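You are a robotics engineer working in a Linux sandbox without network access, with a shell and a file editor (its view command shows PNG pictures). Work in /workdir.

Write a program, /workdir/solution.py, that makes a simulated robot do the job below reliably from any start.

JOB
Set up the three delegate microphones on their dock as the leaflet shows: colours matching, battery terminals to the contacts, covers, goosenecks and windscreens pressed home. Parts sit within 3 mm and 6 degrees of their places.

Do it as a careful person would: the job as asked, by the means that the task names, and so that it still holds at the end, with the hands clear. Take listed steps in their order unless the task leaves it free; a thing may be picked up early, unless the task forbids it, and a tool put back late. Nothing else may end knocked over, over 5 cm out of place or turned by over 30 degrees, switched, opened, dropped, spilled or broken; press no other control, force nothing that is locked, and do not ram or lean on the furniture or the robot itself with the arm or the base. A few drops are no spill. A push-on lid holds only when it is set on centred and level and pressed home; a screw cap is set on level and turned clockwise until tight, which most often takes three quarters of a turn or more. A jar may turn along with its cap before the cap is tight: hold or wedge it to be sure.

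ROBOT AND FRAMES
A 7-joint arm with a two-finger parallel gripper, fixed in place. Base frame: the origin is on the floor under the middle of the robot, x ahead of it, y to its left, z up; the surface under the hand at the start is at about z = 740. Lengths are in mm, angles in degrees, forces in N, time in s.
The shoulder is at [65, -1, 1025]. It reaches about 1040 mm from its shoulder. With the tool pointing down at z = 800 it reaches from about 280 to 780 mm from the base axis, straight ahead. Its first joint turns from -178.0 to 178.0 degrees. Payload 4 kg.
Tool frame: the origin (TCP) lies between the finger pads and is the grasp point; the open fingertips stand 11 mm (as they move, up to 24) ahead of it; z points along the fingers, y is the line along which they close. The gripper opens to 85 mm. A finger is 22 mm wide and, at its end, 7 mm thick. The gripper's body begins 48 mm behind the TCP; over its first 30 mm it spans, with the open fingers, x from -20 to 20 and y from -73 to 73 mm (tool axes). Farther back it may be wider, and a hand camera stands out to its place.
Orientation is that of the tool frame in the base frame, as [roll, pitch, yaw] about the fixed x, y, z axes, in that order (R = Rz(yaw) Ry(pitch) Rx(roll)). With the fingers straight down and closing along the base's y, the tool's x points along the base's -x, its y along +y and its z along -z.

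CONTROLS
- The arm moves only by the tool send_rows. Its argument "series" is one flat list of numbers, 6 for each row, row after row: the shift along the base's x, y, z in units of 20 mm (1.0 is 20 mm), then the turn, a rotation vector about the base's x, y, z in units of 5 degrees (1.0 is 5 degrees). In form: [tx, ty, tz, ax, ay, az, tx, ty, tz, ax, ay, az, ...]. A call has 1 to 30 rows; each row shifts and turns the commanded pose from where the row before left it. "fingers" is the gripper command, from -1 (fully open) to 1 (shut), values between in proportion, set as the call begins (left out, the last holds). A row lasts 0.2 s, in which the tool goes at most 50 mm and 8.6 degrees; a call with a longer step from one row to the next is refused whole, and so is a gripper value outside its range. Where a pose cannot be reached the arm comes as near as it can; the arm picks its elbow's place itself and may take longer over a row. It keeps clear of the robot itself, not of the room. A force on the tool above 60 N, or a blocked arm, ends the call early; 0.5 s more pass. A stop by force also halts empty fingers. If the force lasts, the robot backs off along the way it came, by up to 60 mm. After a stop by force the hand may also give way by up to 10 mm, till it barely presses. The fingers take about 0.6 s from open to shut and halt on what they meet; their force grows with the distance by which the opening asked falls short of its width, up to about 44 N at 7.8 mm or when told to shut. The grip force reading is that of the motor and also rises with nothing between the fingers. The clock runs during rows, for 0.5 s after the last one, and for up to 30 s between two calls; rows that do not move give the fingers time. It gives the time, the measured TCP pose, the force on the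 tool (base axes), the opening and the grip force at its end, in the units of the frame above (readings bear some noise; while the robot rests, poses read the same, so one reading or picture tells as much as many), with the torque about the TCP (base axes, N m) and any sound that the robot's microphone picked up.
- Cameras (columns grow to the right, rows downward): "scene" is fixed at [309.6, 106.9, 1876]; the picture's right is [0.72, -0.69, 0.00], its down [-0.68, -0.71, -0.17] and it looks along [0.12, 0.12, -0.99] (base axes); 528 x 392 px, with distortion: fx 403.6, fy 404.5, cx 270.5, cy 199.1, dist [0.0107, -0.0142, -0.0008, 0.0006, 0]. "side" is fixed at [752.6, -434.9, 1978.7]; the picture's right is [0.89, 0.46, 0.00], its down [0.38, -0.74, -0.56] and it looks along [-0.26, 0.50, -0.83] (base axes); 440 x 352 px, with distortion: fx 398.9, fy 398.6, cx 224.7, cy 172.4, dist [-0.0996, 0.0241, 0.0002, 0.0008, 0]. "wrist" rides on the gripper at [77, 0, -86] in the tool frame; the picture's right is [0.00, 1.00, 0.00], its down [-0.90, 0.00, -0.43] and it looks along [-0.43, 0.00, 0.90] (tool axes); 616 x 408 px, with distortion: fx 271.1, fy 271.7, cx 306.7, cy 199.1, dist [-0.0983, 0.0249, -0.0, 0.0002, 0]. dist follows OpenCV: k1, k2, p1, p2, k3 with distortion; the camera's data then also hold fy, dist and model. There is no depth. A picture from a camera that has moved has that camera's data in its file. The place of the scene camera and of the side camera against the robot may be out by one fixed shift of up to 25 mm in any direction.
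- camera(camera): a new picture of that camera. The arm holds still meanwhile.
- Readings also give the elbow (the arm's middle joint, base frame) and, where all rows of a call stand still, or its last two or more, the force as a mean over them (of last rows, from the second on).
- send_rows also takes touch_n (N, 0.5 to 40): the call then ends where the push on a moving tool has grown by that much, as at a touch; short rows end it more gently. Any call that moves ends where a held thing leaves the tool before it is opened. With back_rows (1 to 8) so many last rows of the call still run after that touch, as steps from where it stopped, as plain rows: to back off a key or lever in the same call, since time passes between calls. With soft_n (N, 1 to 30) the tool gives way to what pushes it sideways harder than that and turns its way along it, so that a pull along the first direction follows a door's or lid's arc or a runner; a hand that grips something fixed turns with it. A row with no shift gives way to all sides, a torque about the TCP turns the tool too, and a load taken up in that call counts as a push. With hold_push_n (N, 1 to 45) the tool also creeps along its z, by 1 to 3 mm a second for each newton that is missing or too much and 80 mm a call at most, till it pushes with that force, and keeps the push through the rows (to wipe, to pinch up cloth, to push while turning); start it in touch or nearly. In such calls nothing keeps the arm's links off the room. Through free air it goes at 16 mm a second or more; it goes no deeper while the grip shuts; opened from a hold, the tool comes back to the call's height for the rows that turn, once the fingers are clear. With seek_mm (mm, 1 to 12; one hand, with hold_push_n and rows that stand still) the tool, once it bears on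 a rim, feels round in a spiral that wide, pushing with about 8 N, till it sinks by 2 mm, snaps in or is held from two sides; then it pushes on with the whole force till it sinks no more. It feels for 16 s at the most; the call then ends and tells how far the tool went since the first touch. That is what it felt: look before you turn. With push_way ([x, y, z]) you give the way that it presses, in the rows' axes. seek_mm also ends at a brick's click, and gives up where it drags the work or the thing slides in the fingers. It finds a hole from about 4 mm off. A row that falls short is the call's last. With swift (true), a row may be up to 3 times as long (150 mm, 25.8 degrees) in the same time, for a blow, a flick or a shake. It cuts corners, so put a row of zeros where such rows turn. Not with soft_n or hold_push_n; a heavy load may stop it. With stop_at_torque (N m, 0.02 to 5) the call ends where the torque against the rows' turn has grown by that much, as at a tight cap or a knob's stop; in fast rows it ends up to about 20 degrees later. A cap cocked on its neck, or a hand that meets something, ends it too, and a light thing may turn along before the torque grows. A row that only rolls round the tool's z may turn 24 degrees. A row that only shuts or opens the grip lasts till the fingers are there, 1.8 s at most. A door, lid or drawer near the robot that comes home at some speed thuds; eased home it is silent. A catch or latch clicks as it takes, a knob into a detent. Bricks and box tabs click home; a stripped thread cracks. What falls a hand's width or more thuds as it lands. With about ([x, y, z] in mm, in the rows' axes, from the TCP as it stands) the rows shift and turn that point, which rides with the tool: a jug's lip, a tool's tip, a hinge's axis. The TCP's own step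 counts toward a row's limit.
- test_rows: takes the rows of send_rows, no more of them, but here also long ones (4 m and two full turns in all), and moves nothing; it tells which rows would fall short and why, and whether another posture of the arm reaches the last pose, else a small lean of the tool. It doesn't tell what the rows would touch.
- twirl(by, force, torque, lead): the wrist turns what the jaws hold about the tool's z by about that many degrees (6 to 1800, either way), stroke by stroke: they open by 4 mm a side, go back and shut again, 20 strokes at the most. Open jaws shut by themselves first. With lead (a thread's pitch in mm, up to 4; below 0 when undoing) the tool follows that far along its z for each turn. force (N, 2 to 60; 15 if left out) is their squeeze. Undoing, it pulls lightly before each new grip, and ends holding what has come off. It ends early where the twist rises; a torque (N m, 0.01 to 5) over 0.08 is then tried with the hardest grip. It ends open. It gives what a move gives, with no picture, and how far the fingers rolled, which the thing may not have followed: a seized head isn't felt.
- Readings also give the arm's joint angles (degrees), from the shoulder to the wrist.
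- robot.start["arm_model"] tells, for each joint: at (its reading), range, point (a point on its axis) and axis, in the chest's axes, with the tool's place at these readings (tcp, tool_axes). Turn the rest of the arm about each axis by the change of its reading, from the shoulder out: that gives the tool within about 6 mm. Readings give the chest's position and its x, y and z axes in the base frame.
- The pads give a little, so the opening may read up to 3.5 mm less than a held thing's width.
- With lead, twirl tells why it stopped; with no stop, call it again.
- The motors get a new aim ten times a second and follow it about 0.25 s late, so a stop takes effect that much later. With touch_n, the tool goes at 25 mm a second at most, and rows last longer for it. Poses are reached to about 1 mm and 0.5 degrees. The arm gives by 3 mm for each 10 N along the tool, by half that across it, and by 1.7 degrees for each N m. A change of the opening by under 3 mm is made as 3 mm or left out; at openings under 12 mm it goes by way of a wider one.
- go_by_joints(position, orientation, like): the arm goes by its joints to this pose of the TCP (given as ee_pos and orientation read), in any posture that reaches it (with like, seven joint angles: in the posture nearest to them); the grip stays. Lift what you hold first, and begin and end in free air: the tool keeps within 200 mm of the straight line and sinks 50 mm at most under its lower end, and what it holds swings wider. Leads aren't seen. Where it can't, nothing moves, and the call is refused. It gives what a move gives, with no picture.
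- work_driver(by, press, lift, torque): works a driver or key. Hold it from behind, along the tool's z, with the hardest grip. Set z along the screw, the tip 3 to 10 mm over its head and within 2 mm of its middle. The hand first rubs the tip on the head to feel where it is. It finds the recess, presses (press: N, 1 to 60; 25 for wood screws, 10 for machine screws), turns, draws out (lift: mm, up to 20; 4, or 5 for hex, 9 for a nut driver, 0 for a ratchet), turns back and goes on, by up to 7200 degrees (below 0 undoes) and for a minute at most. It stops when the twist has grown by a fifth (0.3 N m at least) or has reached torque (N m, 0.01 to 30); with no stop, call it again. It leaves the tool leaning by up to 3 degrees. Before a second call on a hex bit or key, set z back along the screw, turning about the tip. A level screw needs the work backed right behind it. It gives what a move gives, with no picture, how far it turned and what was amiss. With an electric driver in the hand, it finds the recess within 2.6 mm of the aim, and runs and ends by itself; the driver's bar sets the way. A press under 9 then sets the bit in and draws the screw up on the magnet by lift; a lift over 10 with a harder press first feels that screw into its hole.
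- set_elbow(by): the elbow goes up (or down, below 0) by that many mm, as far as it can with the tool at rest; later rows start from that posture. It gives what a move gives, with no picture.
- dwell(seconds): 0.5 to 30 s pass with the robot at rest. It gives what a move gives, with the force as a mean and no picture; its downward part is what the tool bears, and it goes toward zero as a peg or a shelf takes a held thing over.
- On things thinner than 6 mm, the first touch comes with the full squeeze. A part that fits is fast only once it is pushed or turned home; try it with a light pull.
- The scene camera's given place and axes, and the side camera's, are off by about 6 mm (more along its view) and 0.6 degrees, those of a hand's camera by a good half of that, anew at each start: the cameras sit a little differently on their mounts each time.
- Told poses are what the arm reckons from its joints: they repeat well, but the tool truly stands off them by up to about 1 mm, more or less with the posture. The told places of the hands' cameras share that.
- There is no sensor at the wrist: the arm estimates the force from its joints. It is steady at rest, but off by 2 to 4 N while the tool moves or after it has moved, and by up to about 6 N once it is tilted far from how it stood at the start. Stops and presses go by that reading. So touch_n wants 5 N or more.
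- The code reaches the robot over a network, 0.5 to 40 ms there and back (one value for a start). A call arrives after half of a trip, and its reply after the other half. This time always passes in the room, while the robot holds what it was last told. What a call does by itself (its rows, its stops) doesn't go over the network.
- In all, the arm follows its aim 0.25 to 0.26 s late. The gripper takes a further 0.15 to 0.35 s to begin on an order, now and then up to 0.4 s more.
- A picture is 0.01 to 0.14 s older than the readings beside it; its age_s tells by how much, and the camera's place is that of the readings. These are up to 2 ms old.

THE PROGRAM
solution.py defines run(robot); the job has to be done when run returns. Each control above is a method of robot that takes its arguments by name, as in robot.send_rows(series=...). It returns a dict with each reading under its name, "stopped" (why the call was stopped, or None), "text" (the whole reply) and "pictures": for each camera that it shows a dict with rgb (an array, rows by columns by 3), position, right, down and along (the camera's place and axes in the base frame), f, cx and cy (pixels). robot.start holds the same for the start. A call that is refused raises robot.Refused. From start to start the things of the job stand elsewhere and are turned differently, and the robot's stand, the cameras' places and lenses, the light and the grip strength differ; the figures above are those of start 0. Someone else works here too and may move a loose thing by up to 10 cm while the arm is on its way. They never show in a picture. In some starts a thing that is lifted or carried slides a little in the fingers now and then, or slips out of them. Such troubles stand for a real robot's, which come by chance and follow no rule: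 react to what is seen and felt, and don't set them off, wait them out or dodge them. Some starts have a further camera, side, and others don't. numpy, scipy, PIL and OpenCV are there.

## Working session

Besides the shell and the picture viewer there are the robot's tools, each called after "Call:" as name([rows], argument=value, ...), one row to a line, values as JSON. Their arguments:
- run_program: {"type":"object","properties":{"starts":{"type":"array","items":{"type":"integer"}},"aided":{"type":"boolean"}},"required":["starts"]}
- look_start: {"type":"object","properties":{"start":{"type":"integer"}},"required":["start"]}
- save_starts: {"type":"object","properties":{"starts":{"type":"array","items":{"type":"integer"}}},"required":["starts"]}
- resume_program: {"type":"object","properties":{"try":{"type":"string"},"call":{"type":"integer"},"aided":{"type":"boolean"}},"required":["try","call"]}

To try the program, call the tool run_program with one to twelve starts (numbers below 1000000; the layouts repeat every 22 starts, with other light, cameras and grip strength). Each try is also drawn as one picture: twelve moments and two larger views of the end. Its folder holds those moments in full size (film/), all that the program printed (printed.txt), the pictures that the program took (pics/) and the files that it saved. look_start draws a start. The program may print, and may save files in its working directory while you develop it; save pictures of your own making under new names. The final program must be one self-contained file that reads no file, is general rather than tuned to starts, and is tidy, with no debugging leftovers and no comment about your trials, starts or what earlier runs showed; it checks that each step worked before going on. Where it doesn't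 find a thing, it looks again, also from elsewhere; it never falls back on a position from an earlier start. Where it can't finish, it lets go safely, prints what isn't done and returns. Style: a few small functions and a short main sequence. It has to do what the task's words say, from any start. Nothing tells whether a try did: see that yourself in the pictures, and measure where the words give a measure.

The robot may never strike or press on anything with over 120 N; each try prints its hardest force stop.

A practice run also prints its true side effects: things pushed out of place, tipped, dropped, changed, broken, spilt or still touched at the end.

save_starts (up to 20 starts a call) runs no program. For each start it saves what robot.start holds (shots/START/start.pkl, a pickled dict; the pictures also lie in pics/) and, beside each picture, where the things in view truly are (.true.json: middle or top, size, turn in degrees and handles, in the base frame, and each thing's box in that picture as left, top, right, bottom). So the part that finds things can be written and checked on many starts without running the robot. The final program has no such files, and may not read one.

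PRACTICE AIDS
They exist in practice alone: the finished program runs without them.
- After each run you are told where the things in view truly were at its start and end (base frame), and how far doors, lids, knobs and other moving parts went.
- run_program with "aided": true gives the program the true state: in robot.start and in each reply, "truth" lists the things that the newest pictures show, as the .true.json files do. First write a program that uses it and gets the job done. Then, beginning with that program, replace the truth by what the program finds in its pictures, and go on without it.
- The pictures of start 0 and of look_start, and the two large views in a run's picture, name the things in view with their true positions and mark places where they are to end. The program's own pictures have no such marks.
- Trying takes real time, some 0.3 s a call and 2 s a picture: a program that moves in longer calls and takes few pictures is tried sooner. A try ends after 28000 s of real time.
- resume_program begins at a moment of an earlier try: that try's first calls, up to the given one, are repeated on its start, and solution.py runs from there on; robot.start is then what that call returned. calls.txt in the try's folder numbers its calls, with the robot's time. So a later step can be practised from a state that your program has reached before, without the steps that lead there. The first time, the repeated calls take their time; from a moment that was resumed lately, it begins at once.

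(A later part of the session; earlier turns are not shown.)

View /workdir/v/a.png

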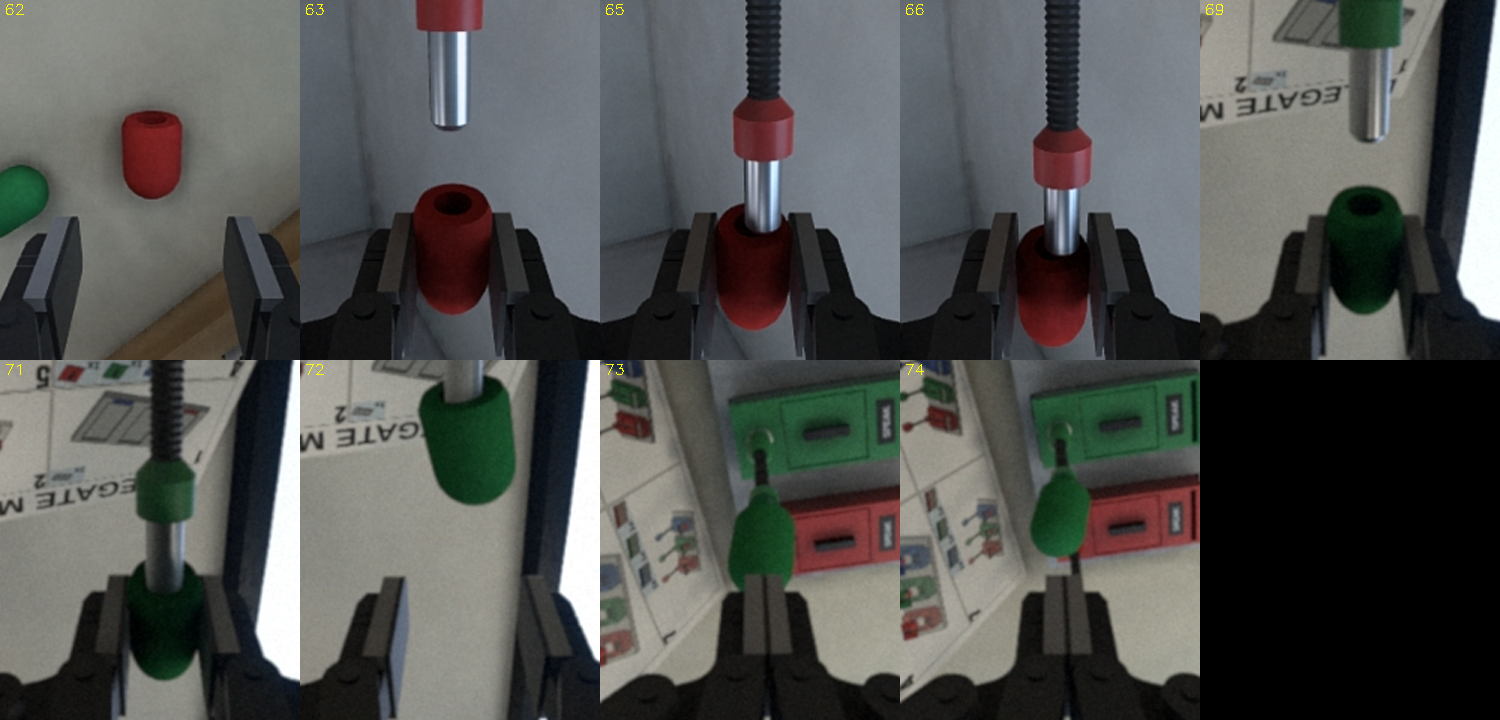

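```bash
cd /workdir && ls && wc -l src/*.py dev/*.py && cat mk.sh && cat src/a_geom.py src/b_models.py
```

```text
dev
mk.sh
pics
runs
shots
solution.py
src
start0
tab.py
v
    65 src/a_geom.py
   156 src/b_models.py
   176 src/c_vision.py
   103 src/d_search.py
   114 src/e_plan.py
   151 src/f_grasp.py
    98 src/g_arm.py
    98 src/h_survey.py
   141 src/i_job.py
    44 dev/base0.py
    32 dev/c1.py
    59 dev/core0.py
    17 dev/d1.py
    26 dev/d2.py
    27 dev/d3.py
    43 dev/dims.py
    12 dev/e1.py
    35 dev/e2.py
    28 dev/e3.py
    22 dev/e4.py
    64 dev/e5.py
    13 dev/lg.py
    38 dev/m1.py
    12 dev/m2.py
    40 dev/m3.py
    13 dev/m4.py
    74 dev/meas.py
    19 dev/mont.py
    50 dev/off.py
    21 dev/rect.py
    11 dev/state.py
    12 dev/sv.py
     4 dev/t1.py
    11 dev/t2.py
    30 dev/t3.py
     7 dev/t4.py
     8 dev/t5.py
     4 dev/t6.py
    25 dev/t7.py
     8 dev/t8.py
    56 dev/wrap.py
  1967 total
#!/bin/bash
# mk.sh: final build; mk.sh dev [extra files]: with logging
cd /workdir; if [ "$1" = dev ]; then shift; cat src/*.py dev/wrap.py "$@" > solution.py; else cat src/*.py > solution.py; fi; python -c "import ast;ast.parse(open('solution.py').read())"; wc -l solution.py
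"""Sets up three delegate microphones on their dock, guided by the wrist camera.

Every part has a model made of painted convex pieces. The models are fitted to the edges in the
pictures, on the table as well as in the hand, and they also serve to plan grasps and paths.
Lengths are in mm, angles in degrees, forces in N; poses are 4 x 4 matrices in the base frame.
"""
import itertools
from collections import namedtuple

import cv2
import numpy as np
from numpy.linalg import inv, norm
from scipy.spatial import ConvexHull
from scipy.spatial.transform import Rotation

TABLE = 740.0
COLOURS = ('red', 'green', 'blue')


class Trouble(Exception):
    """A step did not go as planned."""


# ---------------------------------------------------------------- poses

def motion(vector):
    """The pose given by a shift and a rotation vector."""
    pose = np.eye(4)
    pose[:3, :3] = cv2.Rodrigues(np.radians(np.array(vector[3:], float)))[0]
    pose[:3, 3] = vector[:3]
    return pose


def frame(x=0, y=0, z=0, roll=0, pitch=0, yaw=0):
    return motion([x, y, z, 0, 0, yaw]) @ motion([0, 0, 0, 0, pitch, 0]) @ motion([0, 0, 0, roll, 0, 0])


def apply(pose, points):
    return np.asarray(points, float) @ pose[:3, :3].T + pose[:3, 3]


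def step_between(start, end):
    """Shift and rotation vector, in base axes, that lead from one pose to another."""
    turn = Rotation.from_matrix(end[:3, :3] @ start[:3, :3].T).as_rotvec(degrees=True)
    return np.r_[end[:3, 3] - start[:3, 3], turn]


def stepped(pose, step):
    """The pose after a shift and a turn about its own origin, both in base axes."""
    result = motion(step)
    result[:3, :3] = result[:3, :3] @ pose[:3, :3]
    result[:3, 3] += pose[:3, 3]
    return result


def raised(pose, height):
    return frame(z=height) @ pose


def heading(vector):
    return np.degrees(np.arctan2(vector[1], vector[0]))


def angle(a, b):
    return np.degrees(np.arccos(np.clip(np.dot(a, b) / (norm(a) * norm(b)), -1, 1)))


# ---------------------------------------------------------------- models

HUES = {'red': 3, 'green': 205, 'blue': 125, 'purple': 69, 'wood': -54}
PAINTS = list(HUES) + ['pale', 'dark', 'dull', 'plain']


def block(width, length, bottom, top, x=0, y=0):
    return np.array(list(itertools.product((x - width / 2, x + width / 2),
                                           (y - length / 2, y + length / 2), (bottom, top))), float)


def patch(width, length, height, x=0, y=0):
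    return block(width, length, height - 0.05, height, x, y)


def turned(*rings, y=0):
    """A body of revolution about the z axis, from (radius, height) pairs."""
    around = np.linspace(0, 2 * np.pi, 28, endpoint=False)
    return np.array([(r * np.cos(a), y + r * np.sin(a), z) for r, z in rings for a in around])


def rounded(corners, radius):
    """A block with its edges rounded off."""
    ways = np.array([w for w in itertools.product((-1, 0, 1), repeat=3) if any(w)], float)
    inner = corners - radius * np.sign(corners - corners.mean(0))
    return (inner[:, None] + radius * ways / norm(ways, axis=1)[:, None]).reshape(-1, 3)


def edge_samples(hull):
    """Points along the edges of a convex hull: point, direction and the normals of both faces."""
    spacing = max(1.2, np.ptp(hull.points, axis=0).max() / 30)
    normals, samples = hull.equations[:, :3], []
    for face, others in enumerate(hull.neighbors):
        for corner, other in enumerate(others):
            if other > face and normals[face] @ normals[other] < 0.9999:
                a, b = hull.points[np.delete(hull.simplices[face], corner)]
                count = int(norm(b - a) / spacing + 0.85)
                samples += [(a + (b - a) * (i + 0.5) / count, (b - a) / norm(b - a), normals[face], normals[other])
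                            for i in range(count)]
    return np.array(samples)


class Shape:
    """Convex pieces, each given as (corner points, paint)."""

    def __init__(self, pieces):
        hulls = [ConvexHull(points) for points, _ in pieces]
        edges = [edge_samples(hull) for hull in hulls]
        self.edges = np.concatenate(edges)
        counts, flat = [len(e) for e in edges], [hull.volume < 0.2 * hull.area for hull in hulls]
        self.paints = np.repeat([PAINTS.index(paint) for _, paint in pieces], counts)
        self.probes = self.edges[:, 0] + np.outer(np.repeat(flat, counts), [0, 0, 4])  # patches may be sunk
        self.solids = [np.unique(hull.equations.round(4), axis=0) for hull, thin in zip(hulls, flat) if not thin]
        self.pieces = [hull.points[hull.vertices] for hull in hulls]
        corners = np.concatenate(self.pieces)
        self.corners = corners[ConvexHull(corners).vertices]
        box = np.c_[np.r_[np.eye(3), -np.eye(3)], np.r_[-corners.max(0), corners.min(0)]]
        self.bulk = np.r_[np.unique(ConvexHull(corners).equations.round(3), axis=0), box]
        self.centre, self.half = (corners.max(0) + corners.min(0)) / 2, np.ptp(corners, axis=0) / 2
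        self.mark = self.pieces[0].mean(0)
        self.paint = PAINTS.index(pieces[0][1])
        self.mark_size = np.sqrt(np.prod(np.sort(np.ptp(self.pieces[0], axis=0))[1:]))


BAYS = {'red': -95, 'green': 0, 'blue': 95}


def dock_pieces(_):
    return ([(patch(50, 11, 23.2, x, -78.5), colour) for colour, x in BAYS.items()]
            + [(block(290, 175, 0, 23), 'pale')]
            + [(patch(60.4 + 2 * lip, 142.4 + 2 * lip, 21 + lip, x, 4.5), 'plain')
               for x in BAYS.values() for lip in (0, 2)])


def rack_pieces(_):
    return [(block(210, 120, 0, 30), 'wood')]


def leaflet_pieces(_):
    slope = frame(roll=60, z=6)
    sheet = apply(slope, patch(410, 295, 0, 0, 147.5))
    drawings = [(apply(slope, patch(25, 65, 0.1, 102.4 + 37.2 * i, 43.8)), colour) for i, colour in enumerate(COLOURS)]
    return drawings + [(np.r_[sheet, sheet * [1, 1, 0]], 'pale')]


def unit_pieces(colour):
    return [(block(58, 140, 0, 35.7), colour), (block(34.2, 14, 35.6, 36.7, 0, -43.7), 'dull'),
            (patch(52.1, 63.1, 35.6, 0, 1.9), 'plain'), (patch(28.8, 50.7, 31.9, 0, 1.9), 'plain'),
            (patch(51, 4.9, 35.6, 0, -60.3), 'plain'), (turned((9.9, 35.9), (9.9, 36), y=52), 'dull'),
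            (turned((6.9, 36.3), (6.9, 36.4), y=52), 'plain')]


def battery_pieces(_):
    body = rounded(block(26.4, 44, 0, 17.6, 0, -2), 1.6)
    return [(np.maximum(body, [-99, 10.5, -99]), 'purple'), (np.minimum(body, [99, 10.5, 99]), 'pale')]


def cover_pieces(colour):
    return [(block(50, 61, 0, 3.5), colour), (rounded(block(8, 34, 2, 14.4), 1.6), 'dull')]


def gooseneck_pieces(colour):
    return [(turned((8.8, 23.7), (8.8, 47.7), (5.3, 55)), colour), (turned((6, 0), (6, 23.7)), 'plain'),
            (turned((3.9, 55), (3.9, 127)), 'dark'), (turned((3.9, 127), (7.5, 131), (7.5, 141)), colour),
            (turned((5, 141), (5, 162.5), (3.7, 165)), 'plain')]


def windscreen_pieces(colour):
    dome = [(13 * np.cos(a), 24 + 13 * np.sin(a)) for a in np.radians([0, 18, 36, 54, 72, 86])]
    return [(turned((11.4, 0), (13, 3.2), *dome), colour)]


def plate_pieces(colour):
    return [(block(48, 3.2, 36, 44.2), colour), (block(48, 3.2, 0, 36), 'plain')]


def finger_reach(opening):
    """How far the fingertips stand ahead of the TCP."""
    return np.interp(opening, [0, 8, 26, 43, 64, 85], [23.9, 24.5, 24.0, 22.3, 17.9, 11.2])


def hand_solids(opening):
    """The fingers and the palm in the tool frame, a little oversize, as they hide things from the camera."""
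    tip, gap = finger_reach(opening), opening / 2
    outlines = [[(12, gap - 1, tip + 1), (12, gap + 8, tip + 1), (12, gap - 1, tip - 55), (12, gap + 8, tip - 55)],
                [(12, gap + 6, tip - 15), (12, gap + 14, tip - 17), (12, gap + 22, tip - 50), (12, gap + 2, tip - 55)],
                [(19, gap - 1, tip - 46), (15, gap + 27, tip - 47), (15, 68, -78), (20, 6, -80)]]
    pieces = [[(side * x, finger * y, z) for x, y, z in outline for side in (-1, 1)]
              for outline in outlines for finger in (-1, 1)]
    return [ConvexHull(points).equations for points in pieces + [block(62, 76, -130, -62)]]


class Thing:
    """A thing of the job, with its latest known pose. A part belongs on its `host`."""
    MODELS = {'dock': dock_pieces, 'rack': rack_pieces, 'leaflet': leaflet_pieces, 'unit': unit_pieces,
              'battery': battery_pieces, 'cover': cover_pieces, 'gooseneck': gooseneck_pieces,
              'windscreen': windscreen_pieces, 'plate': plate_pieces}

    def __init__(self, kind, colour=None, host=None):
        self.kind, self.colour, self.host = kind, colour, host
        self.shape = Shape(self.MODELS[kind](colour))
        self.pose, self.found_at, self.done = None, None, False

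    def __str__(self):
        return f'{self.kind} ({self.colour})' if self.colour else self.kind

    @property
    def centre(self):
        return apply(self.pose, self.shape.centre)


def besides(things, *left_out):
    """The things whose place is known, but for some."""
    return [thing for thing in things if thing.pose is not None and thing not in left_out]
```

```bash
cd /workdir && cat src/c_vision.py src/d_search.py
```

```text
# ---------------------------------------------------------------- pictures

def paint_maps(rgb):
    """How much each pixel looks like each of PAINTS, from 0 to 1."""
    smooth = cv2.GaussianBlur(rgb, (0, 0), 0.7)
    level = np.log(smooth + 10)
    a, b = level[..., 0] - level[..., 1] + 0.03, level[..., 2] - level[..., 1] + 0.05
    maps = []
    for hue in np.radians(list(HUES.values())):
        along, across = a * np.cos(hue) + b * np.sin(hue), np.abs(b * np.cos(hue) - a * np.sin(hue))
        maps.append(np.clip((along - 1.2 * across - 0.12) / 0.16, 0, 1))
    grey = np.clip((0.4 - np.hypot(a, b)) / 0.2, 0, 1)
    dark, dull = np.clip((110 - smooth.max(2)) / 70, 0, 1), np.clip(1 - np.ptp(smooth, axis=2) / 70, 0, 1)
    maps += [grey * (1 - dark ** 2) * np.clip((b + 0.15) / 0.25, 0, 1), dark, dull, 0 * dark]
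    return np.dstack(maps).astype(np.float32)


class View:
    """A wrist picture. `mount` corrects the told place of the camera; it is shared by all views."""
    mount = np.eye(4)

    def __init__(self, picture, tool, opening):
        left, _, right = np.linalg.svd(np.array([picture['right'], picture['down'], picture['along']]).T)
        self.told = frame(*picture['position'])
        self.told[:3, :3] = left @ right
        self.tool, self.hand = tool, hand_solids(opening)
        self.focal = np.array([picture['f'], picture.get('fy', picture['f'])])
        self.middle = np.array([picture['cx'], picture['cy']])
        self.lens = np.array(picture.get('dist', [0] * 5), float)
        self.rgb = cv2.GaussianBlur(np.float32(picture['rgb']), (0, 0), 0.5)
        self.maps = paint_maps(np.float32(picture['rgb']))
        self.size = np.array(self.rgb.shape[1::-1])

    @property
    def camera(self):
        return self.told @ View.mount

    def pixels(self, points):
        """Where points of the camera frame show; those far out of view come out far off the picture."""
        flat = np.clip(points[..., :2] / np.maximum(points[..., 2:], 1e-3), -3, 3)
        (k1, k2), skew = self.lens[:2], self.lens[3:1:-1]
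        r2 = np.sum(flat ** 2, -1, keepdims=True)
        flat = flat * (1 + k1 * r2 + k2 * r2 ** 2 + 2 * (flat @ skew)[..., None]) + r2 * skew
        return flat * self.focal + self.middle

    def project(self, points):
        return self.pixels(apply(inv(self.camera), points))

    def on_level(self, pixels, height):
        """The points at a given height that show at these pixels."""
        flat = ((np.array(pixels, float) - self.middle) / self.focal).reshape(-1, 1, 2)
        flat = cv2.undistortPoints(flat, np.eye(3), self.lens)[:, 0]
        rays = np.c_[flat, np.ones(len(flat))] @ self.camera[:3, :3].T
        eye = self.camera[:3, 3]
        return eye + rays * (height - eye[2]) / np.minimum(rays[:, 2:], -0.05)

    def contains(self, pixels, border=3):
        return np.all((pixels >= border) & (pixels < self.size - border), -1)

    def paint_at(self, pixels, paints):
        cells = np.clip(np.rint(pixels).astype(int), 0, self.size - 1)
        return self.maps[cells[..., 1], cells[..., 0], paints]

    def hidden(self, points, things):
        """Which points the hand or any of the things keeps from the camera."""
        eye = self.camera[:3, 3]
        result = blocked(eye, points, self.tool, self.hand)
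        for thing in things:
            result |= blocked(eye, points, thing.pose, thing.shape.solids)
        return result


def blocked(eye, points, pose, solids):
    """Which of the lines from the eye to the points pass through one of the convex solids."""
    to_local = inv(pose)
    eye, points = apply(to_local, eye), apply(to_local, points)
    result = np.zeros(len(points), bool)
    for planes in solids:
        start, rate = planes[:, :3] @ eye + planes[:, 3] + 0.4, (points - eye) @ planes[:, :3].T + 1e-9
        crossing = -start / rate
        result |= np.where(rate < 0, crossing, 0).max(1) < np.where(rate > 0, crossing, 1).min(1).clip(max=1)
    return result


Outline = namedtuple('Outline', 'points pixels normals paints')


def outline(shape, view, sight, others=None):
    """The edges of a shape as seen at `sight`, its pose in the camera frame; normals point outward.

    With `others`, what they, the hand or the shape itself hide is left out and creases are added.
    """
    eye = inv(sight)[:3, 3]
    points, ways, face1, face2 = shape.edges.transpose(1, 0, 2)
    front1, front2 = (np.sum(face * (eye - points), 1) > 0 for face in (face1, face2))
    rim = front1 != front2
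    keep = rim.copy()
    if others is not None:
        keep |= front1 & front2 & (np.sum(face1 * face2, 1) < 0.3)
        keep[keep] = view.contains(view.pixels(apply(sight, points[keep])))
        keep[keep] = ~blocked(eye, shape.probes[keep], np.eye(4), shape.solids)
        keep[keep] = ~view.hidden(apply(view.camera @ sight, points[keep]), others)
    points = points[keep]
    pixels = view.pixels(apply(sight, points))
    along = view.pixels(apply(sight, points + 0.1 * ways[keep])) - pixels
    normals = along[:, ::-1] * [1, -1] / (norm(along, axis=1)[:, None] + 1e-9)
    outward = view.pixels(apply(sight, points + 0.1 * (face1 + face2)[keep])) - pixels
    normals *= np.sign(np.sum(normals * outward, 1))[:, None]
    return Outline(points, pixels, normals, np.where(rim, shape.paints, PAINTS.index('plain'))[keep])


def contrast(view, line, margin, shifts=np.zeros((1, 2))):
    """How well the paints lie inside an outline and not outside it, for each shift of the outline."""
    pixels = line.pixels + shifts[:, None]
    drop = (view.paint_at(pixels - margin * line.normals, line.paints)
            - view.paint_at(pixels + margin * line.normals, line.paints)) * view.contains(pixels)
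    paints = set(line.paints) - {PAINTS.index('plain')}
    return sum(drop[:, line.paints == paint].mean(1) for paint in paints) / max(len(paints), 1) + 0 * shifts[:, 0]


def nearest_edges(view, line, reach):
    """For each outline point, the likeliest edge along its normal: pixel and confidence."""
    offsets = np.arange(-reach - 2, reach + 2.1, 0.5)
    spots = np.float32(line.pixels[:, None] + offsets[:, None] * line.normals[:, None])
    side = np.float32(line.normals[:, None, ::-1] * [1, -1])
    colours = sum(cv2.remap(view.rgb, spots + k * side, None, cv2.INTER_CUBIC) for k in (-1, 0, 1)) / 3
    slope = norm(colours[:, 4:] - colours[:, :-4], axis=2)[:, 1:-1]
    paint = view.paint_at(spots, line.paints[:, None])
    drop = (paint[:, :-8] - paint[:, 8:]).clip(0, 1)
    before, here, after, offsets = slope[:, :-2], slope[:, 1:-1], slope[:, 2:], offsets[4:-4]
    trust = np.tanh(here / 30) * (0.4 + 0.6 * drop) * ((here >= before) & (here >= after) & (here > 7))
    best = np.arange(len(spots)), np.argmax(trust * np.exp(-(offsets / reach) ** 2), 1)
    fine = 0.25 * (before - after)[best] / np.minimum((before - 2 * here + after)[best], -1e-6)
    return line.pixels + (offsets[best[1]] + fine.clip(-0.5, 0.5))[:, None] * line.normals, trust[best]


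def adjust(shape, views, sight, spread, others, reaches):
    """Find the numbers x for which the shape at sight(x, i) lies on the edges of each view i.

    `spread` tells how far each number may be from zero. Also gives the share of the outline that fits.
    """
    x, spread, support = np.zeros(len(spread)), np.array(spread, float), 0.0
    for reach in reaches:
        lines = [(i, outline(shape, view, sight(x, i), others)) for i, view in enumerate(views)]
        matches = [(i, line, *nearest_edges(views[i], line, reach)) for i, line in lines if len(line.points)]
        if not matches:
            return x, 0.0

        def misses(x):
            return np.concatenate([np.sum((views[i].pixels(apply(sight(x, i), line.points)) - edges) * line.normals, 1)
                                   for i, line, edges, _ in matches])

        trust = np.concatenate([match[3] for match in matches])
        miss = misses(x)
        slopes = np.array([(misses(x + nudge) - miss) / 0.01 for nudge in 0.01 * np.eye(len(x))]).T
        change = np.zeros(len(x))
        for _ in range(4):
            weights = trust / (1 + ((miss + slopes @ change) / (0.35 * reach)) ** 2) ** 2 * (1.5 / reach) ** 2
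            change = -np.linalg.solve(slopes.T @ (slopes * weights[:, None]) + np.diag(spread ** -2),
                                      slopes.T @ (weights * miss) + x / spread ** 2)
        x = x + change
        support = np.mean((trust > 0.12) & (np.abs(miss + slopes @ change) < 0.7))
    return x, support


def fit(thing, views, pose, spread, others, axes=None, reaches=(8, 5, 3, 2, 1.5, 1.5)):
    """The pose near `pose` that suits the views best, and its support.

    `spread` holds the likely shifts and turns about `axes`, by default the base axes at the thing's centre.
    """
    axes = frame(*apply(pose, thing.shape.centre)) if axes is None else axes
    local, cameras = inv(axes) @ pose, [inv(view.camera) @ axes for view in views]
    x, support = adjust(thing.shape, views, lambda x, i: cameras[i] @ motion(x) @ local, spread, others, reaches)
    return axes @ motion(x) @ local, support


# ---------------------------------------------------------------- finding things

FLAT = (10, 10, 0.3, 0.1, 0.1, 10)


def blobs(thing, view, height, others):
    """Places where the thing's most telling piece may lie, each with its strength."""
    size = thing.shape.mark_size * view.focal[0] / max(view.camera[2, 3] - height, 80)
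    paint = cv2.resize(view.maps[..., thing.shape.paint], None, fx=0.5, fy=0.5, interpolation=cv2.INTER_AREA)
    strength = cv2.GaussianBlur(paint, (0, 0), 0.16 * size) - cv2.GaussianBlur(paint, (0, 0), 0.4 * size)
    rows, columns = np.nonzero((strength == cv2.dilate(strength, np.ones((7, 7)))) & (strength > 0.08))
    if not len(rows):
        return []
    places = view.on_level(np.c_[columns, rows] * 2 + 0.5, height)
    alike = [other for other in others if other.kind == 'leaflet' or other.shape.paint == thing.shape.paint]
    free = ~view.hidden(places, alike) & (norm(places - view.camera[:3, 3], axis=1) < 800)
    return list(zip(strength[rows, columns][free], places[free]))


def scan(thing, view, rest, place):
    """Try all headings of a resting pose around a place; gives the two best that are unlike, with scores."""
    shape = thing.shape
    stride = max(1.5, max(3, shape.mark_size / 12) * view.focal[0] / norm(place - view.camera[:3, 3]))
    shifts = stride * np.array(list(itertools.product(range(-5, 6), repeat=2)))
    pixel, start, found = view.project(place), frame(*-apply(rest, shape.mark)) @ rest, []
    for yaw in np.linspace(0, 360, 24 + 2 * int(norm(shape.half) / 4), endpoint=False):
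        pose = frame(*place, yaw=yaw) @ start
        line = outline(shape, view, inv(view.camera) @ pose)
        line = Outline(*(part[::len(part) // 90 + 1] for part in line))
        scores = contrast(view, line, stride, shifts)
        shift = view.on_level(pixel + shifts[scores.argmax()], place[2])[0] - place
        found.append((scores.max(), yaw, frame(*shift) @ pose))
    best = max(found, key=lambda f: f[0])
    rival = max((f for f in found if 100 < abs(f[1] - best[1]) < 260), key=lambda f: f[0])
    return [(score, pose) for score, _, pose in (best, rival)]


def likeness(thing, views, pose, others):
    """How clearly the thing's paints end at its outline; a thing that is barely in view scores low."""
    total, weight = 0, 0.3
    for view in views:
        sight = inv(view.camera) @ pose
        line = outline(thing.shape, view, sight, others)
        share = min(1, len(line.points) / max(len(outline(thing.shape, view, sight).points), 1)) ** 2
        margin = 1.3 + 0.5 * view.focal[0] / max(norm(sight[:3, 3]), 100)
        total, weight = total + share * contrast(view, line, margin)[0], weight + share
    return total / weight


def search(thing, views, others, rests):
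    """All poses at which the thing seems to lie, as (score, pose), the likeliest first."""
    guesses, results = [], []
    for rest in rests:
        height = apply(rest, thing.shape.mark)[2]
        seeds = [(*blob, view) for view in views for blob in blobs(thing, view, height, others)]
        tried = []
        for _, place, view in sorted(seeds, key=lambda seed: -seed[0]):
            if len(tried) < 60 and sum(norm(place - p) < thing.shape.mark_size / 2 for p in tried) < 2:
                tried.append(place)
                guesses += scan(thing, view, rest, place)
    for score, pose in sorted(guesses, key=lambda guess: -guess[0])[:12]:
        if score > 0.2:
            centre = apply(pose, thing.shape.centre)
            near = [view for view in views if view.contains(view.project(centre), -50)]
            pose, support = fit(thing, near, pose, FLAT, others, reaches=np.geomspace(4 + thing.shape.mark_size / 20, 2, 5))
            results.append((likeness(thing, near, pose, others) * (0.6 + 0.4 * support), pose))
    return sorted(results, key=lambda result: -result[0])


def calibrate(dock, views):
    """Work out how the camera sits on the hand, from views of the dock taken all round."""
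    axes = frame(*dock.centre)
    local, cameras = inv(axes) @ dock.pose, [inv(view.camera) @ axes for view in views]

    def sight(x, i):
        return inv(motion(x[:6] + x[12 + 6 * i:18 + 6 * i])) @ cameras[i] @ motion(x[6:12]) @ local

    spread = [4, 4, 4, 0.5, 0.5, 0.5, 8, 8, 0.3, 0.02, 0.02, 3] + [0.3, 0.3, 0.3, 0.1, 0.1, 0.1] * len(views)
    x, support = adjust(dock.shape, views, sight, spread, [], (12, 9, 6, 4, 3, 2, 1.5, 1.5))
    View.mount, dock.pose = View.mount @ motion(x[:6]), axes @ motion(x[6:12]) @ local
    return support


RACK_SEATS = {'gooseneck': frame(y=28, z=14.3), 'plate': frame(y=-35, z=16)}


def seat_in_rack(rack, parts, views):
    """Work out which way round the rack stands and which colour stands in which of its seats."""
    def best_order(pose, kind):
        own = [part for part in parts if part.kind == kind]
        seats = [pose @ frame(x=x) @ RACK_SEATS[kind] for x in (-68, 0, 68)]
        scores = [[likeness(part, views, seat, [rack]) for seat in seats] for part in own]
        order = max(itertools.permutations(range(3)), key=lambda o: sum(s[i] for s, i in zip(scores, o)))
        return [(score[i], part, seats[i]) for score, part, i in zip(scores, own, order)]

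    options = [(pose, best_order(pose, 'gooseneck') + best_order(pose, 'plate'))
               for pose in (rack.pose, rack.pose @ frame(yaw=180))]
    rack.pose, seated = max(options, key=lambda option: sum(score for score, _, _ in option[1]))
    for _, part, seat in seated:
        part.pose = seat
    return [score for score, _, _ in seated]
```

```bash
cd /workdir && cat src/e_plan.py src/f_grasp.py
```

```text
# ---------------------------------------------------------------- reach and room

SHOULDER, UPPER_ARM, FOREARM, HAND = np.array([60.0, 0.0, 1025.0]), 420.8, 314.4, 309.5
NEAREST, FARTHEST = 252, 728


def forearm_frame(azimuth, radius, height):
    """The frame at the wrist, with z along the forearm, when the elbow is up."""
    span = np.hypot(radius, height)
    bend = np.arccos(np.clip((span ** 2 + FOREARM ** 2 - UPPER_ARM ** 2) / (2 * span * FOREARM), -1, 1))
    pitch = 90 - np.degrees(np.arctan2(height, radius) - bend)
    return frame(*SHOULDER, yaw=azimuth) @ frame(radius, 0, height, pitch=pitch)


def posture(tool):
    """Azimuth, radius and height of the wrist about the shoulder, then the three angles of the wrist."""
    wrist = tool[:3, 3] - HAND * tool[:3, 2] - SHOULDER
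    place = heading(wrist), np.hypot(*wrist[:2]), wrist[2]
    turn = forearm_frame(*place)[:3, :3].T @ tool[:3, :3]
    return np.array([*place, heading(turn[:, 2]), angle(turn[:, 2], [0, 0, 1]), heading(turn[2] * [1, -1, 0])])


def tool_at(place):
    """The inverse of posture()."""
    return forearm_frame(*place[:3]) @ frame(pitch=place[4], yaw=place[3]) @ frame(z=HAND, yaw=place[5] + 180)


def strain(tool):
    """How awkward a tool pose is for the arm; infinite where it is out of reach."""
    _, radius, height, swing, bend, roll = posture(tool)
    span = np.hypot(radius, height)
    if not (NEAREST <= span <= FARTHEST and 8 < bend < 113 and abs(swing) < 140):
        return np.inf
    excess = np.array([(span - 690) / 25, (285 - span) / 20, (25 - bend) / 12, (bend - 98) / 10]).clip(0)
    return excess @ excess + (swing / 110) ** 2 + (roll / 145) ** 6


def within_reach(tool):
    """The pose shifted toward or away from the robot as far as it takes to reach it."""
    azimuth, radius, height = posture(tool)[:3]
    limits = np.sqrt(np.maximum(np.array([NEAREST + 1, FARTHEST - 1]) ** 2 - height ** 2, 0))
    return frame(*apply(frame(yaw=azimuth), [np.clip(radius, *limits) - radius, 0, 0])) @ tool


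def hand_balls(opening):
    """The hand, its camera and the wrist as balls (x, y, z, radius) in the tool frame."""
    tip, gap = finger_reach(opening), opening / 2
    finger = [(x, gap + 3.5, tip - back, 3.5) for x in (-8, 0, 8) for back in (3, 9, 15)]
    finger += [(x, gap + radius, tip - back, radius) for x in (-4, 4) for back, radius in ((25, 7), (37, 9), (50, 13))]
    finger += [(0, 0.55 * gap + 31, -46, 17), (0, 53, -68, 20), (0, 20, -68, 20), (77, 24, -103, 22)]
    trunk = [(0, 0, -100, 40), (50, 0, -120, 25)] + [(0, 0, -back, 48) for back in range(145, 340, 45)]
    return np.array(finger + [(x, -y, z, radius) for x, y, z, radius in finger] + trunk)


def part_balls(part, in_hand):
    """A held part as points along its edges, in the tool frame."""
    points = part.shape.edges[:, 0]
    points = points[np.unique((points / 9).round(), axis=0, return_index=True)[1]]
    return np.c_[apply(in_hand, points), np.ones(len(points))]


def clearance(tools, balls, things, floor=TABLE):
    """The least gap that the balls keep to the things and to the floor level, over all the tool poses."""
    points = np.concatenate([apply(tool, balls[:, :3]) for tool in tools])
    radii = np.tile(balls[:, 3], len(tools))
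    gap = min(40, np.min(points[:, 2] - radii) - floor)
    for thing in things:
        near = norm(points - thing.centre, axis=1) - radii < norm(thing.shape.half) + gap
        if near.any():
            planes = thing.shape.bulk @ inv(thing.pose)
            gap = min(gap, np.min((points[near] @ planes[:, :3].T + planes[:, 3]).max(1) - radii[near]))
    return gap


def line_of(start, end, stride=15):
    """Poses along a straight move, without the first."""
    step = step_between(start, end)
    count = int(max(norm(step[:3]) / stride, norm(step[3:]) / 7.5)) + 1
    return [stepped(start, step * (i + 1) / count) for i in range(count)]


def route(start, goal, roll, balls, things):
    """The lowest clear way: up, round the robot and down. `roll` is the present angle of the last joint."""
    def way(height, bow):
        ends = [within_reach(raised(tool, max(0, height - tool[2, 3]))) for tool in (start, goal)]
        a, b = map(posture, ends)
        a[5] += 360 * round((roll - a[5]) / 360)
        count = int(np.max(np.abs(b - a) / [3, 25, 25, 7, 7, 7]) + abs(bow) / 12) + 1
        corners = [within_reach(raised(start, rise)) for rise in np.arange(0, ends[0][2, 3] - start[2, 3], 25)]
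        for share in np.r_[0, np.linspace(0, 1, count + 1), 1]:
            tool = tool_at(a + share * (b - a))
            tool[2, 3] = ends[0][2, 3] + share * (ends[1][2, 3] - ends[0][2, 3])
            aside = apply(frame(yaw=posture(tool)[0]), [bow * min(1, 5 * share, 5 - 5 * share), 0, 0])
            corners.append(within_reach(frame(*aside) @ tool))
        corners += [within_reach(raised(goal, rise)) for rise in np.arange(0, ends[1][2, 3] - goal[2, 3], 25)[::-1]]
        return corners + [goal]

    floor, options = TABLE + 35, []
    enough = min(14, clearance([start], balls, things) - 1, clearance([goal], balls, things) - 1)
    for height in np.arange(min(start[2, 3], goal[2, 3]), 1260, 25):
        for bow in (0, -60, 60):
            corners = way(height, bow)
            poses = [pose for a, b in zip(corners, corners[1:]) for pose in line_of(a, b)]
            afield = [p for p in poses if min(norm((p - end)[:2, 3]) for end in (start, goal)) > 30]
            gap = min(clearance(poses, balls, things), clearance(afield, balls, [], floor) if afield else 40)
            if gap >= enough:
                return corners
            options.append((gap, corners))
    gap, corners = max(options, key=lambda option: option[0])
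    if gap < 2:
        raise Trouble('no clear way')
    return corners


# ---------------------------------------------------------------- grasps

# A pinch closes along an axis of the part, about `centre`, with the fingertips `depth` below that.
# Only a part's first pinch leaves it free to go into its seat.
Pinch = namedtuple('Pinch', 'axis width centre depth')
# A part sits at `seat` on its host, `sink` below the rim, and is past the rim once it is within `entered` of there.
# `spins` are the turns about z that look the same, `rests` the (roll, pitch) at which it can lie.
Fitting = namedtuple('Fitting', 'host seat sink entered snaps spins rests pinches')
ROUND = range(0, 360, 20)
FITTINGS = {
    'unit': Fitting('dock', frame(0, 4.5, 13.5), 9.5, 3, False, [0], [(0, 0)], [Pinch(0, 58, (0, 2, 18), 4)]),
    'battery': Fitting('unit', frame(0, 2, 14.2), 21.5, 13.5, False, [0], [(0, 0)], [
        Pinch(0, 26.4, (0, -1, 8.8), 1.5), Pinch(1, 48, (0, 0, 8.8), 5), Pinch(2, 17.6, (0, -1, 8.8), 8)]),
    'cover': Fitting('unit', frame(0, 2, 32), 4, 2.5, True, [0, 180], [(0, 0)], [Pinch(0, 8, (0, 0, 9), 3.8)]),
    'gooseneck': Fitting('unit', frame(0, 52, 21), 16, 8, True, ROUND, [(0, 90)], [Pinch(1, 9.7, (0, 0, 153), 10.5)]),
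    'windscreen': Fitting('gooseneck', frame(z=141), 24, 14, True, ROUND, [(0, 90)], [
        Pinch(1, 26, (0, 0, 18.5), 10.5), Pinch(2, 37, (0, 0, 18.5), 9)]),
    'plate': Fitting('unit', frame(0, -60.2, 22.2), 13.5, 3, False, [0], [(90, 0)], [Pinch(1, 3, (0, 0, 32), 12)]),
}
Grasp = namedtuple('Grasp', 'cost pinch opening tool in_hand')
Move = namedtuple('Move', 'cost grasp target host')


def seats(part):
    """The poses at which a part is home."""
    fitting = FITTINGS[part.kind]
    bay = frame(x=BAYS[part.colour] if part.kind == 'unit' else 0)
    return [part.host.pose @ bay @ fitting.seat @ frame(yaw=spin) for spin in fitting.spins]


def resting(thing, roll=0, pitch=0, level=TABLE):
    """The pose of a thing that lies on a level surface, with its centre over the origin."""
    pose = frame(roll=roll, pitch=pitch)
    x, y, _ = apply(pose, thing.shape.centre)
    return frame(-x, -y, level - apply(pose, thing.shape.corners)[:, 2].min()) @ pose


def spun(part, pose):
    """The poses that a round part may be said to have; when it lies, its y axis is level."""
    if FITTINGS[part.kind].spins is not ROUND:
        return [pose]
    if abs(pose[2, 2]) > 0.9:
        return [pose @ frame(yaw=spin) for spin in ROUND[:len(ROUND) // 2]]
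    return [pose @ frame(yaw=heading(-pose[2, :2]))]


def squared(in_hand, pinch):
    """The pose in the hand once the closing pads have lined the part up and centred it."""
    axis = in_hand[:3, pinch.axis] * np.sign(in_hand[1, pinch.axis])
    centre = apply(in_hand, pinch.centre)
    turn = np.degrees(np.cross(axis, [0, 1, 0]))
    return stepped(frame(*centre), [0, -centre[1], 0, *turn]) @ frame(*-centre) @ in_hand


def approach(tool):
    """Where the hand waits and looks before it goes down to a grasp."""
    return within_reach(raised(tool @ frame(z=-20), 45))


def grasps(part, pose, pinch, things):
    """The ways to pinch the part at a pose that are within reach and leave room for the fingers."""
    floor = apply(pose, part.shape.corners)[:, 2].min()
    for own, flip in itertools.product(spun(part, pose), (1, -1)):
        across, centre = flip * own[:3, pinch.axis], apply(own, pinch.centre)
        if abs(across[2]) > 0.5:
            continue
        base = frame(*centre, roll=180 - np.degrees(np.arcsin(across[2])), yaw=heading(across) + 90)
        depth = min(pinch.depth, centre[2] - floor - 1.2)
        for tilt in (0, 10, -10, 20, -20, 32, -32, 45, -45):
            ahead = (depth - 11 * abs(np.sin(np.radians(tilt)))) / np.cos(np.radians(tilt))
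            tool = base @ frame(pitch=tilt) @ frame(z=ahead - finger_reach(pinch.width))
            cost = max(strain(tool), strain(raised(tool, 25))) + abs(tilt) / 20 + max(0, -ahead) / 2
            if cost == np.inf or ahead < -9 or clearance([tool], hand_balls(pinch.width), []) < 0.5:
                continue
            for play in (20, 10):
                opening = min(85, pinch.width + play)
                gap = clearance(line_of(approach(tool), tool, 8), hand_balls(opening), things, -np.inf)
                if gap > 2:
                    cost += max(0, 12 - gap) / 6 + (20 - play) / 10
                    yield Grasp(cost, pinch, opening, tool, squared(inv(tool) @ own, pinch))
                    break


def moves(part, choices, targets, things, host=None):
    """The grasps among the choices that also serve to put the part down at a target, roughly the best first."""
    sink, options, ready = FITTINGS[part.kind].sink if host else 0, [], []
    for grasp, target in itertools.product(choices, targets):
        tool = target @ inv(grasp.in_hand)
        cost = grasp.cost + max(strain(tool), strain(raised(tool, sink + 20))) + angle(tool[:3, 2], [0, 0, -1]) / 30
        if host and part.kind == 'windscreen' and tool[2, 0] > 0:
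            cost += 4  # from above, the windscreen would hide the microphone from the camera
        if cost < np.inf:
            options.append(Move(cost, grasp, target, host))
    for move in sorted(options, key=lambda move: move.cost):
        while ready and ready[0].cost <= move.cost:
            yield ready.pop(0)
        tool, balls = move.target @ inv(move.grasp.in_hand), hand_balls(move.grasp.pinch.width + 8)
        way = line_of(raised(tool, sink + 50), tool)
        gap = min(clearance(way, balls, besides(things, host), -np.inf),
                  clearance([raised(tool, sink + 6)], balls, [host] if host else [], TABLE - 40) + 6,
                  clearance([tool], balls, []) + 2)
        if gap > 2:
            ready = sorted(ready + [move._replace(cost=move.cost + max(0, 15 - gap) / 5)], key=lambda move: move.cost)
    yield from ready


def free_spots(part, things):
    """A few handy places with room for the part, within the area in which things were found lying."""
    area = ConvexHull([thing.found_at[:2] for thing in things]).equations
    ball, others, rated = np.array([[0, 0, TABLE + 10, norm(part.shape.half)]]), besides(things, part), []
    for spot in np.mgrid[-200:800:25, -800:800:25].reshape(2, -1).T:
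        inside = -np.max(area[:, :2] @ spot + area[:, 2])
        if inside > 0 and (room := clearance([frame(*spot)], ball, others, -np.inf)) > 5:
            awkward = abs(norm(spot - SHOULDER[:2]) - 480) / 6
            rated.append((awkward - room + max(0, ball[0, 3] + 20 - inside), spot))
    spots = []
    for _, spot in sorted(rated, key=lambda item: item[0]):
        if all(norm(spot - other) > 100 for other in spots):
            spots.append(spot)
    return spots[:3]


def stages(part, things):
    """Poses at which the part could be put down on the table."""
    return [frame(*spot, yaw=yaw) @ resting(part, *rest) for spot in free_spots(part, things)
            for yaw in range(0, 360, 30) for rest in FITTINGS[part.kind].rests]


def plan(part, things):
    """How to get the part to its seat or, if that is too awkward, to a place from which it is easier."""
    others, pinches = besides(things, part), FITTINGS[part.kind].pinches

    def direct(pose):
        choices = list(grasps(part, pose, pinches[0], others))
        return next(moves(part, choices, seats(part), others, part.host), Move(np.inf, None, None, None))

    best, seen = direct(part.pose), set()
    if best.cost > 8:
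        choices = [grasp for pinch in pinches for grasp in grasps(part, part.pose, pinch, others)]
        for move in moves(part, choices, stages(part, things), others):
            if move.cost + 6 > best.cost:
                break
            if id(move.target) not in seen:
                seen.add(id(move.target))
                move = move._replace(cost=move.cost + direct(move.target).cost + 2)
                best = min(best, move, key=lambda option: option.cost)
    if best.cost == np.inf:
        raise Trouble('no way to take it')
    return best
```

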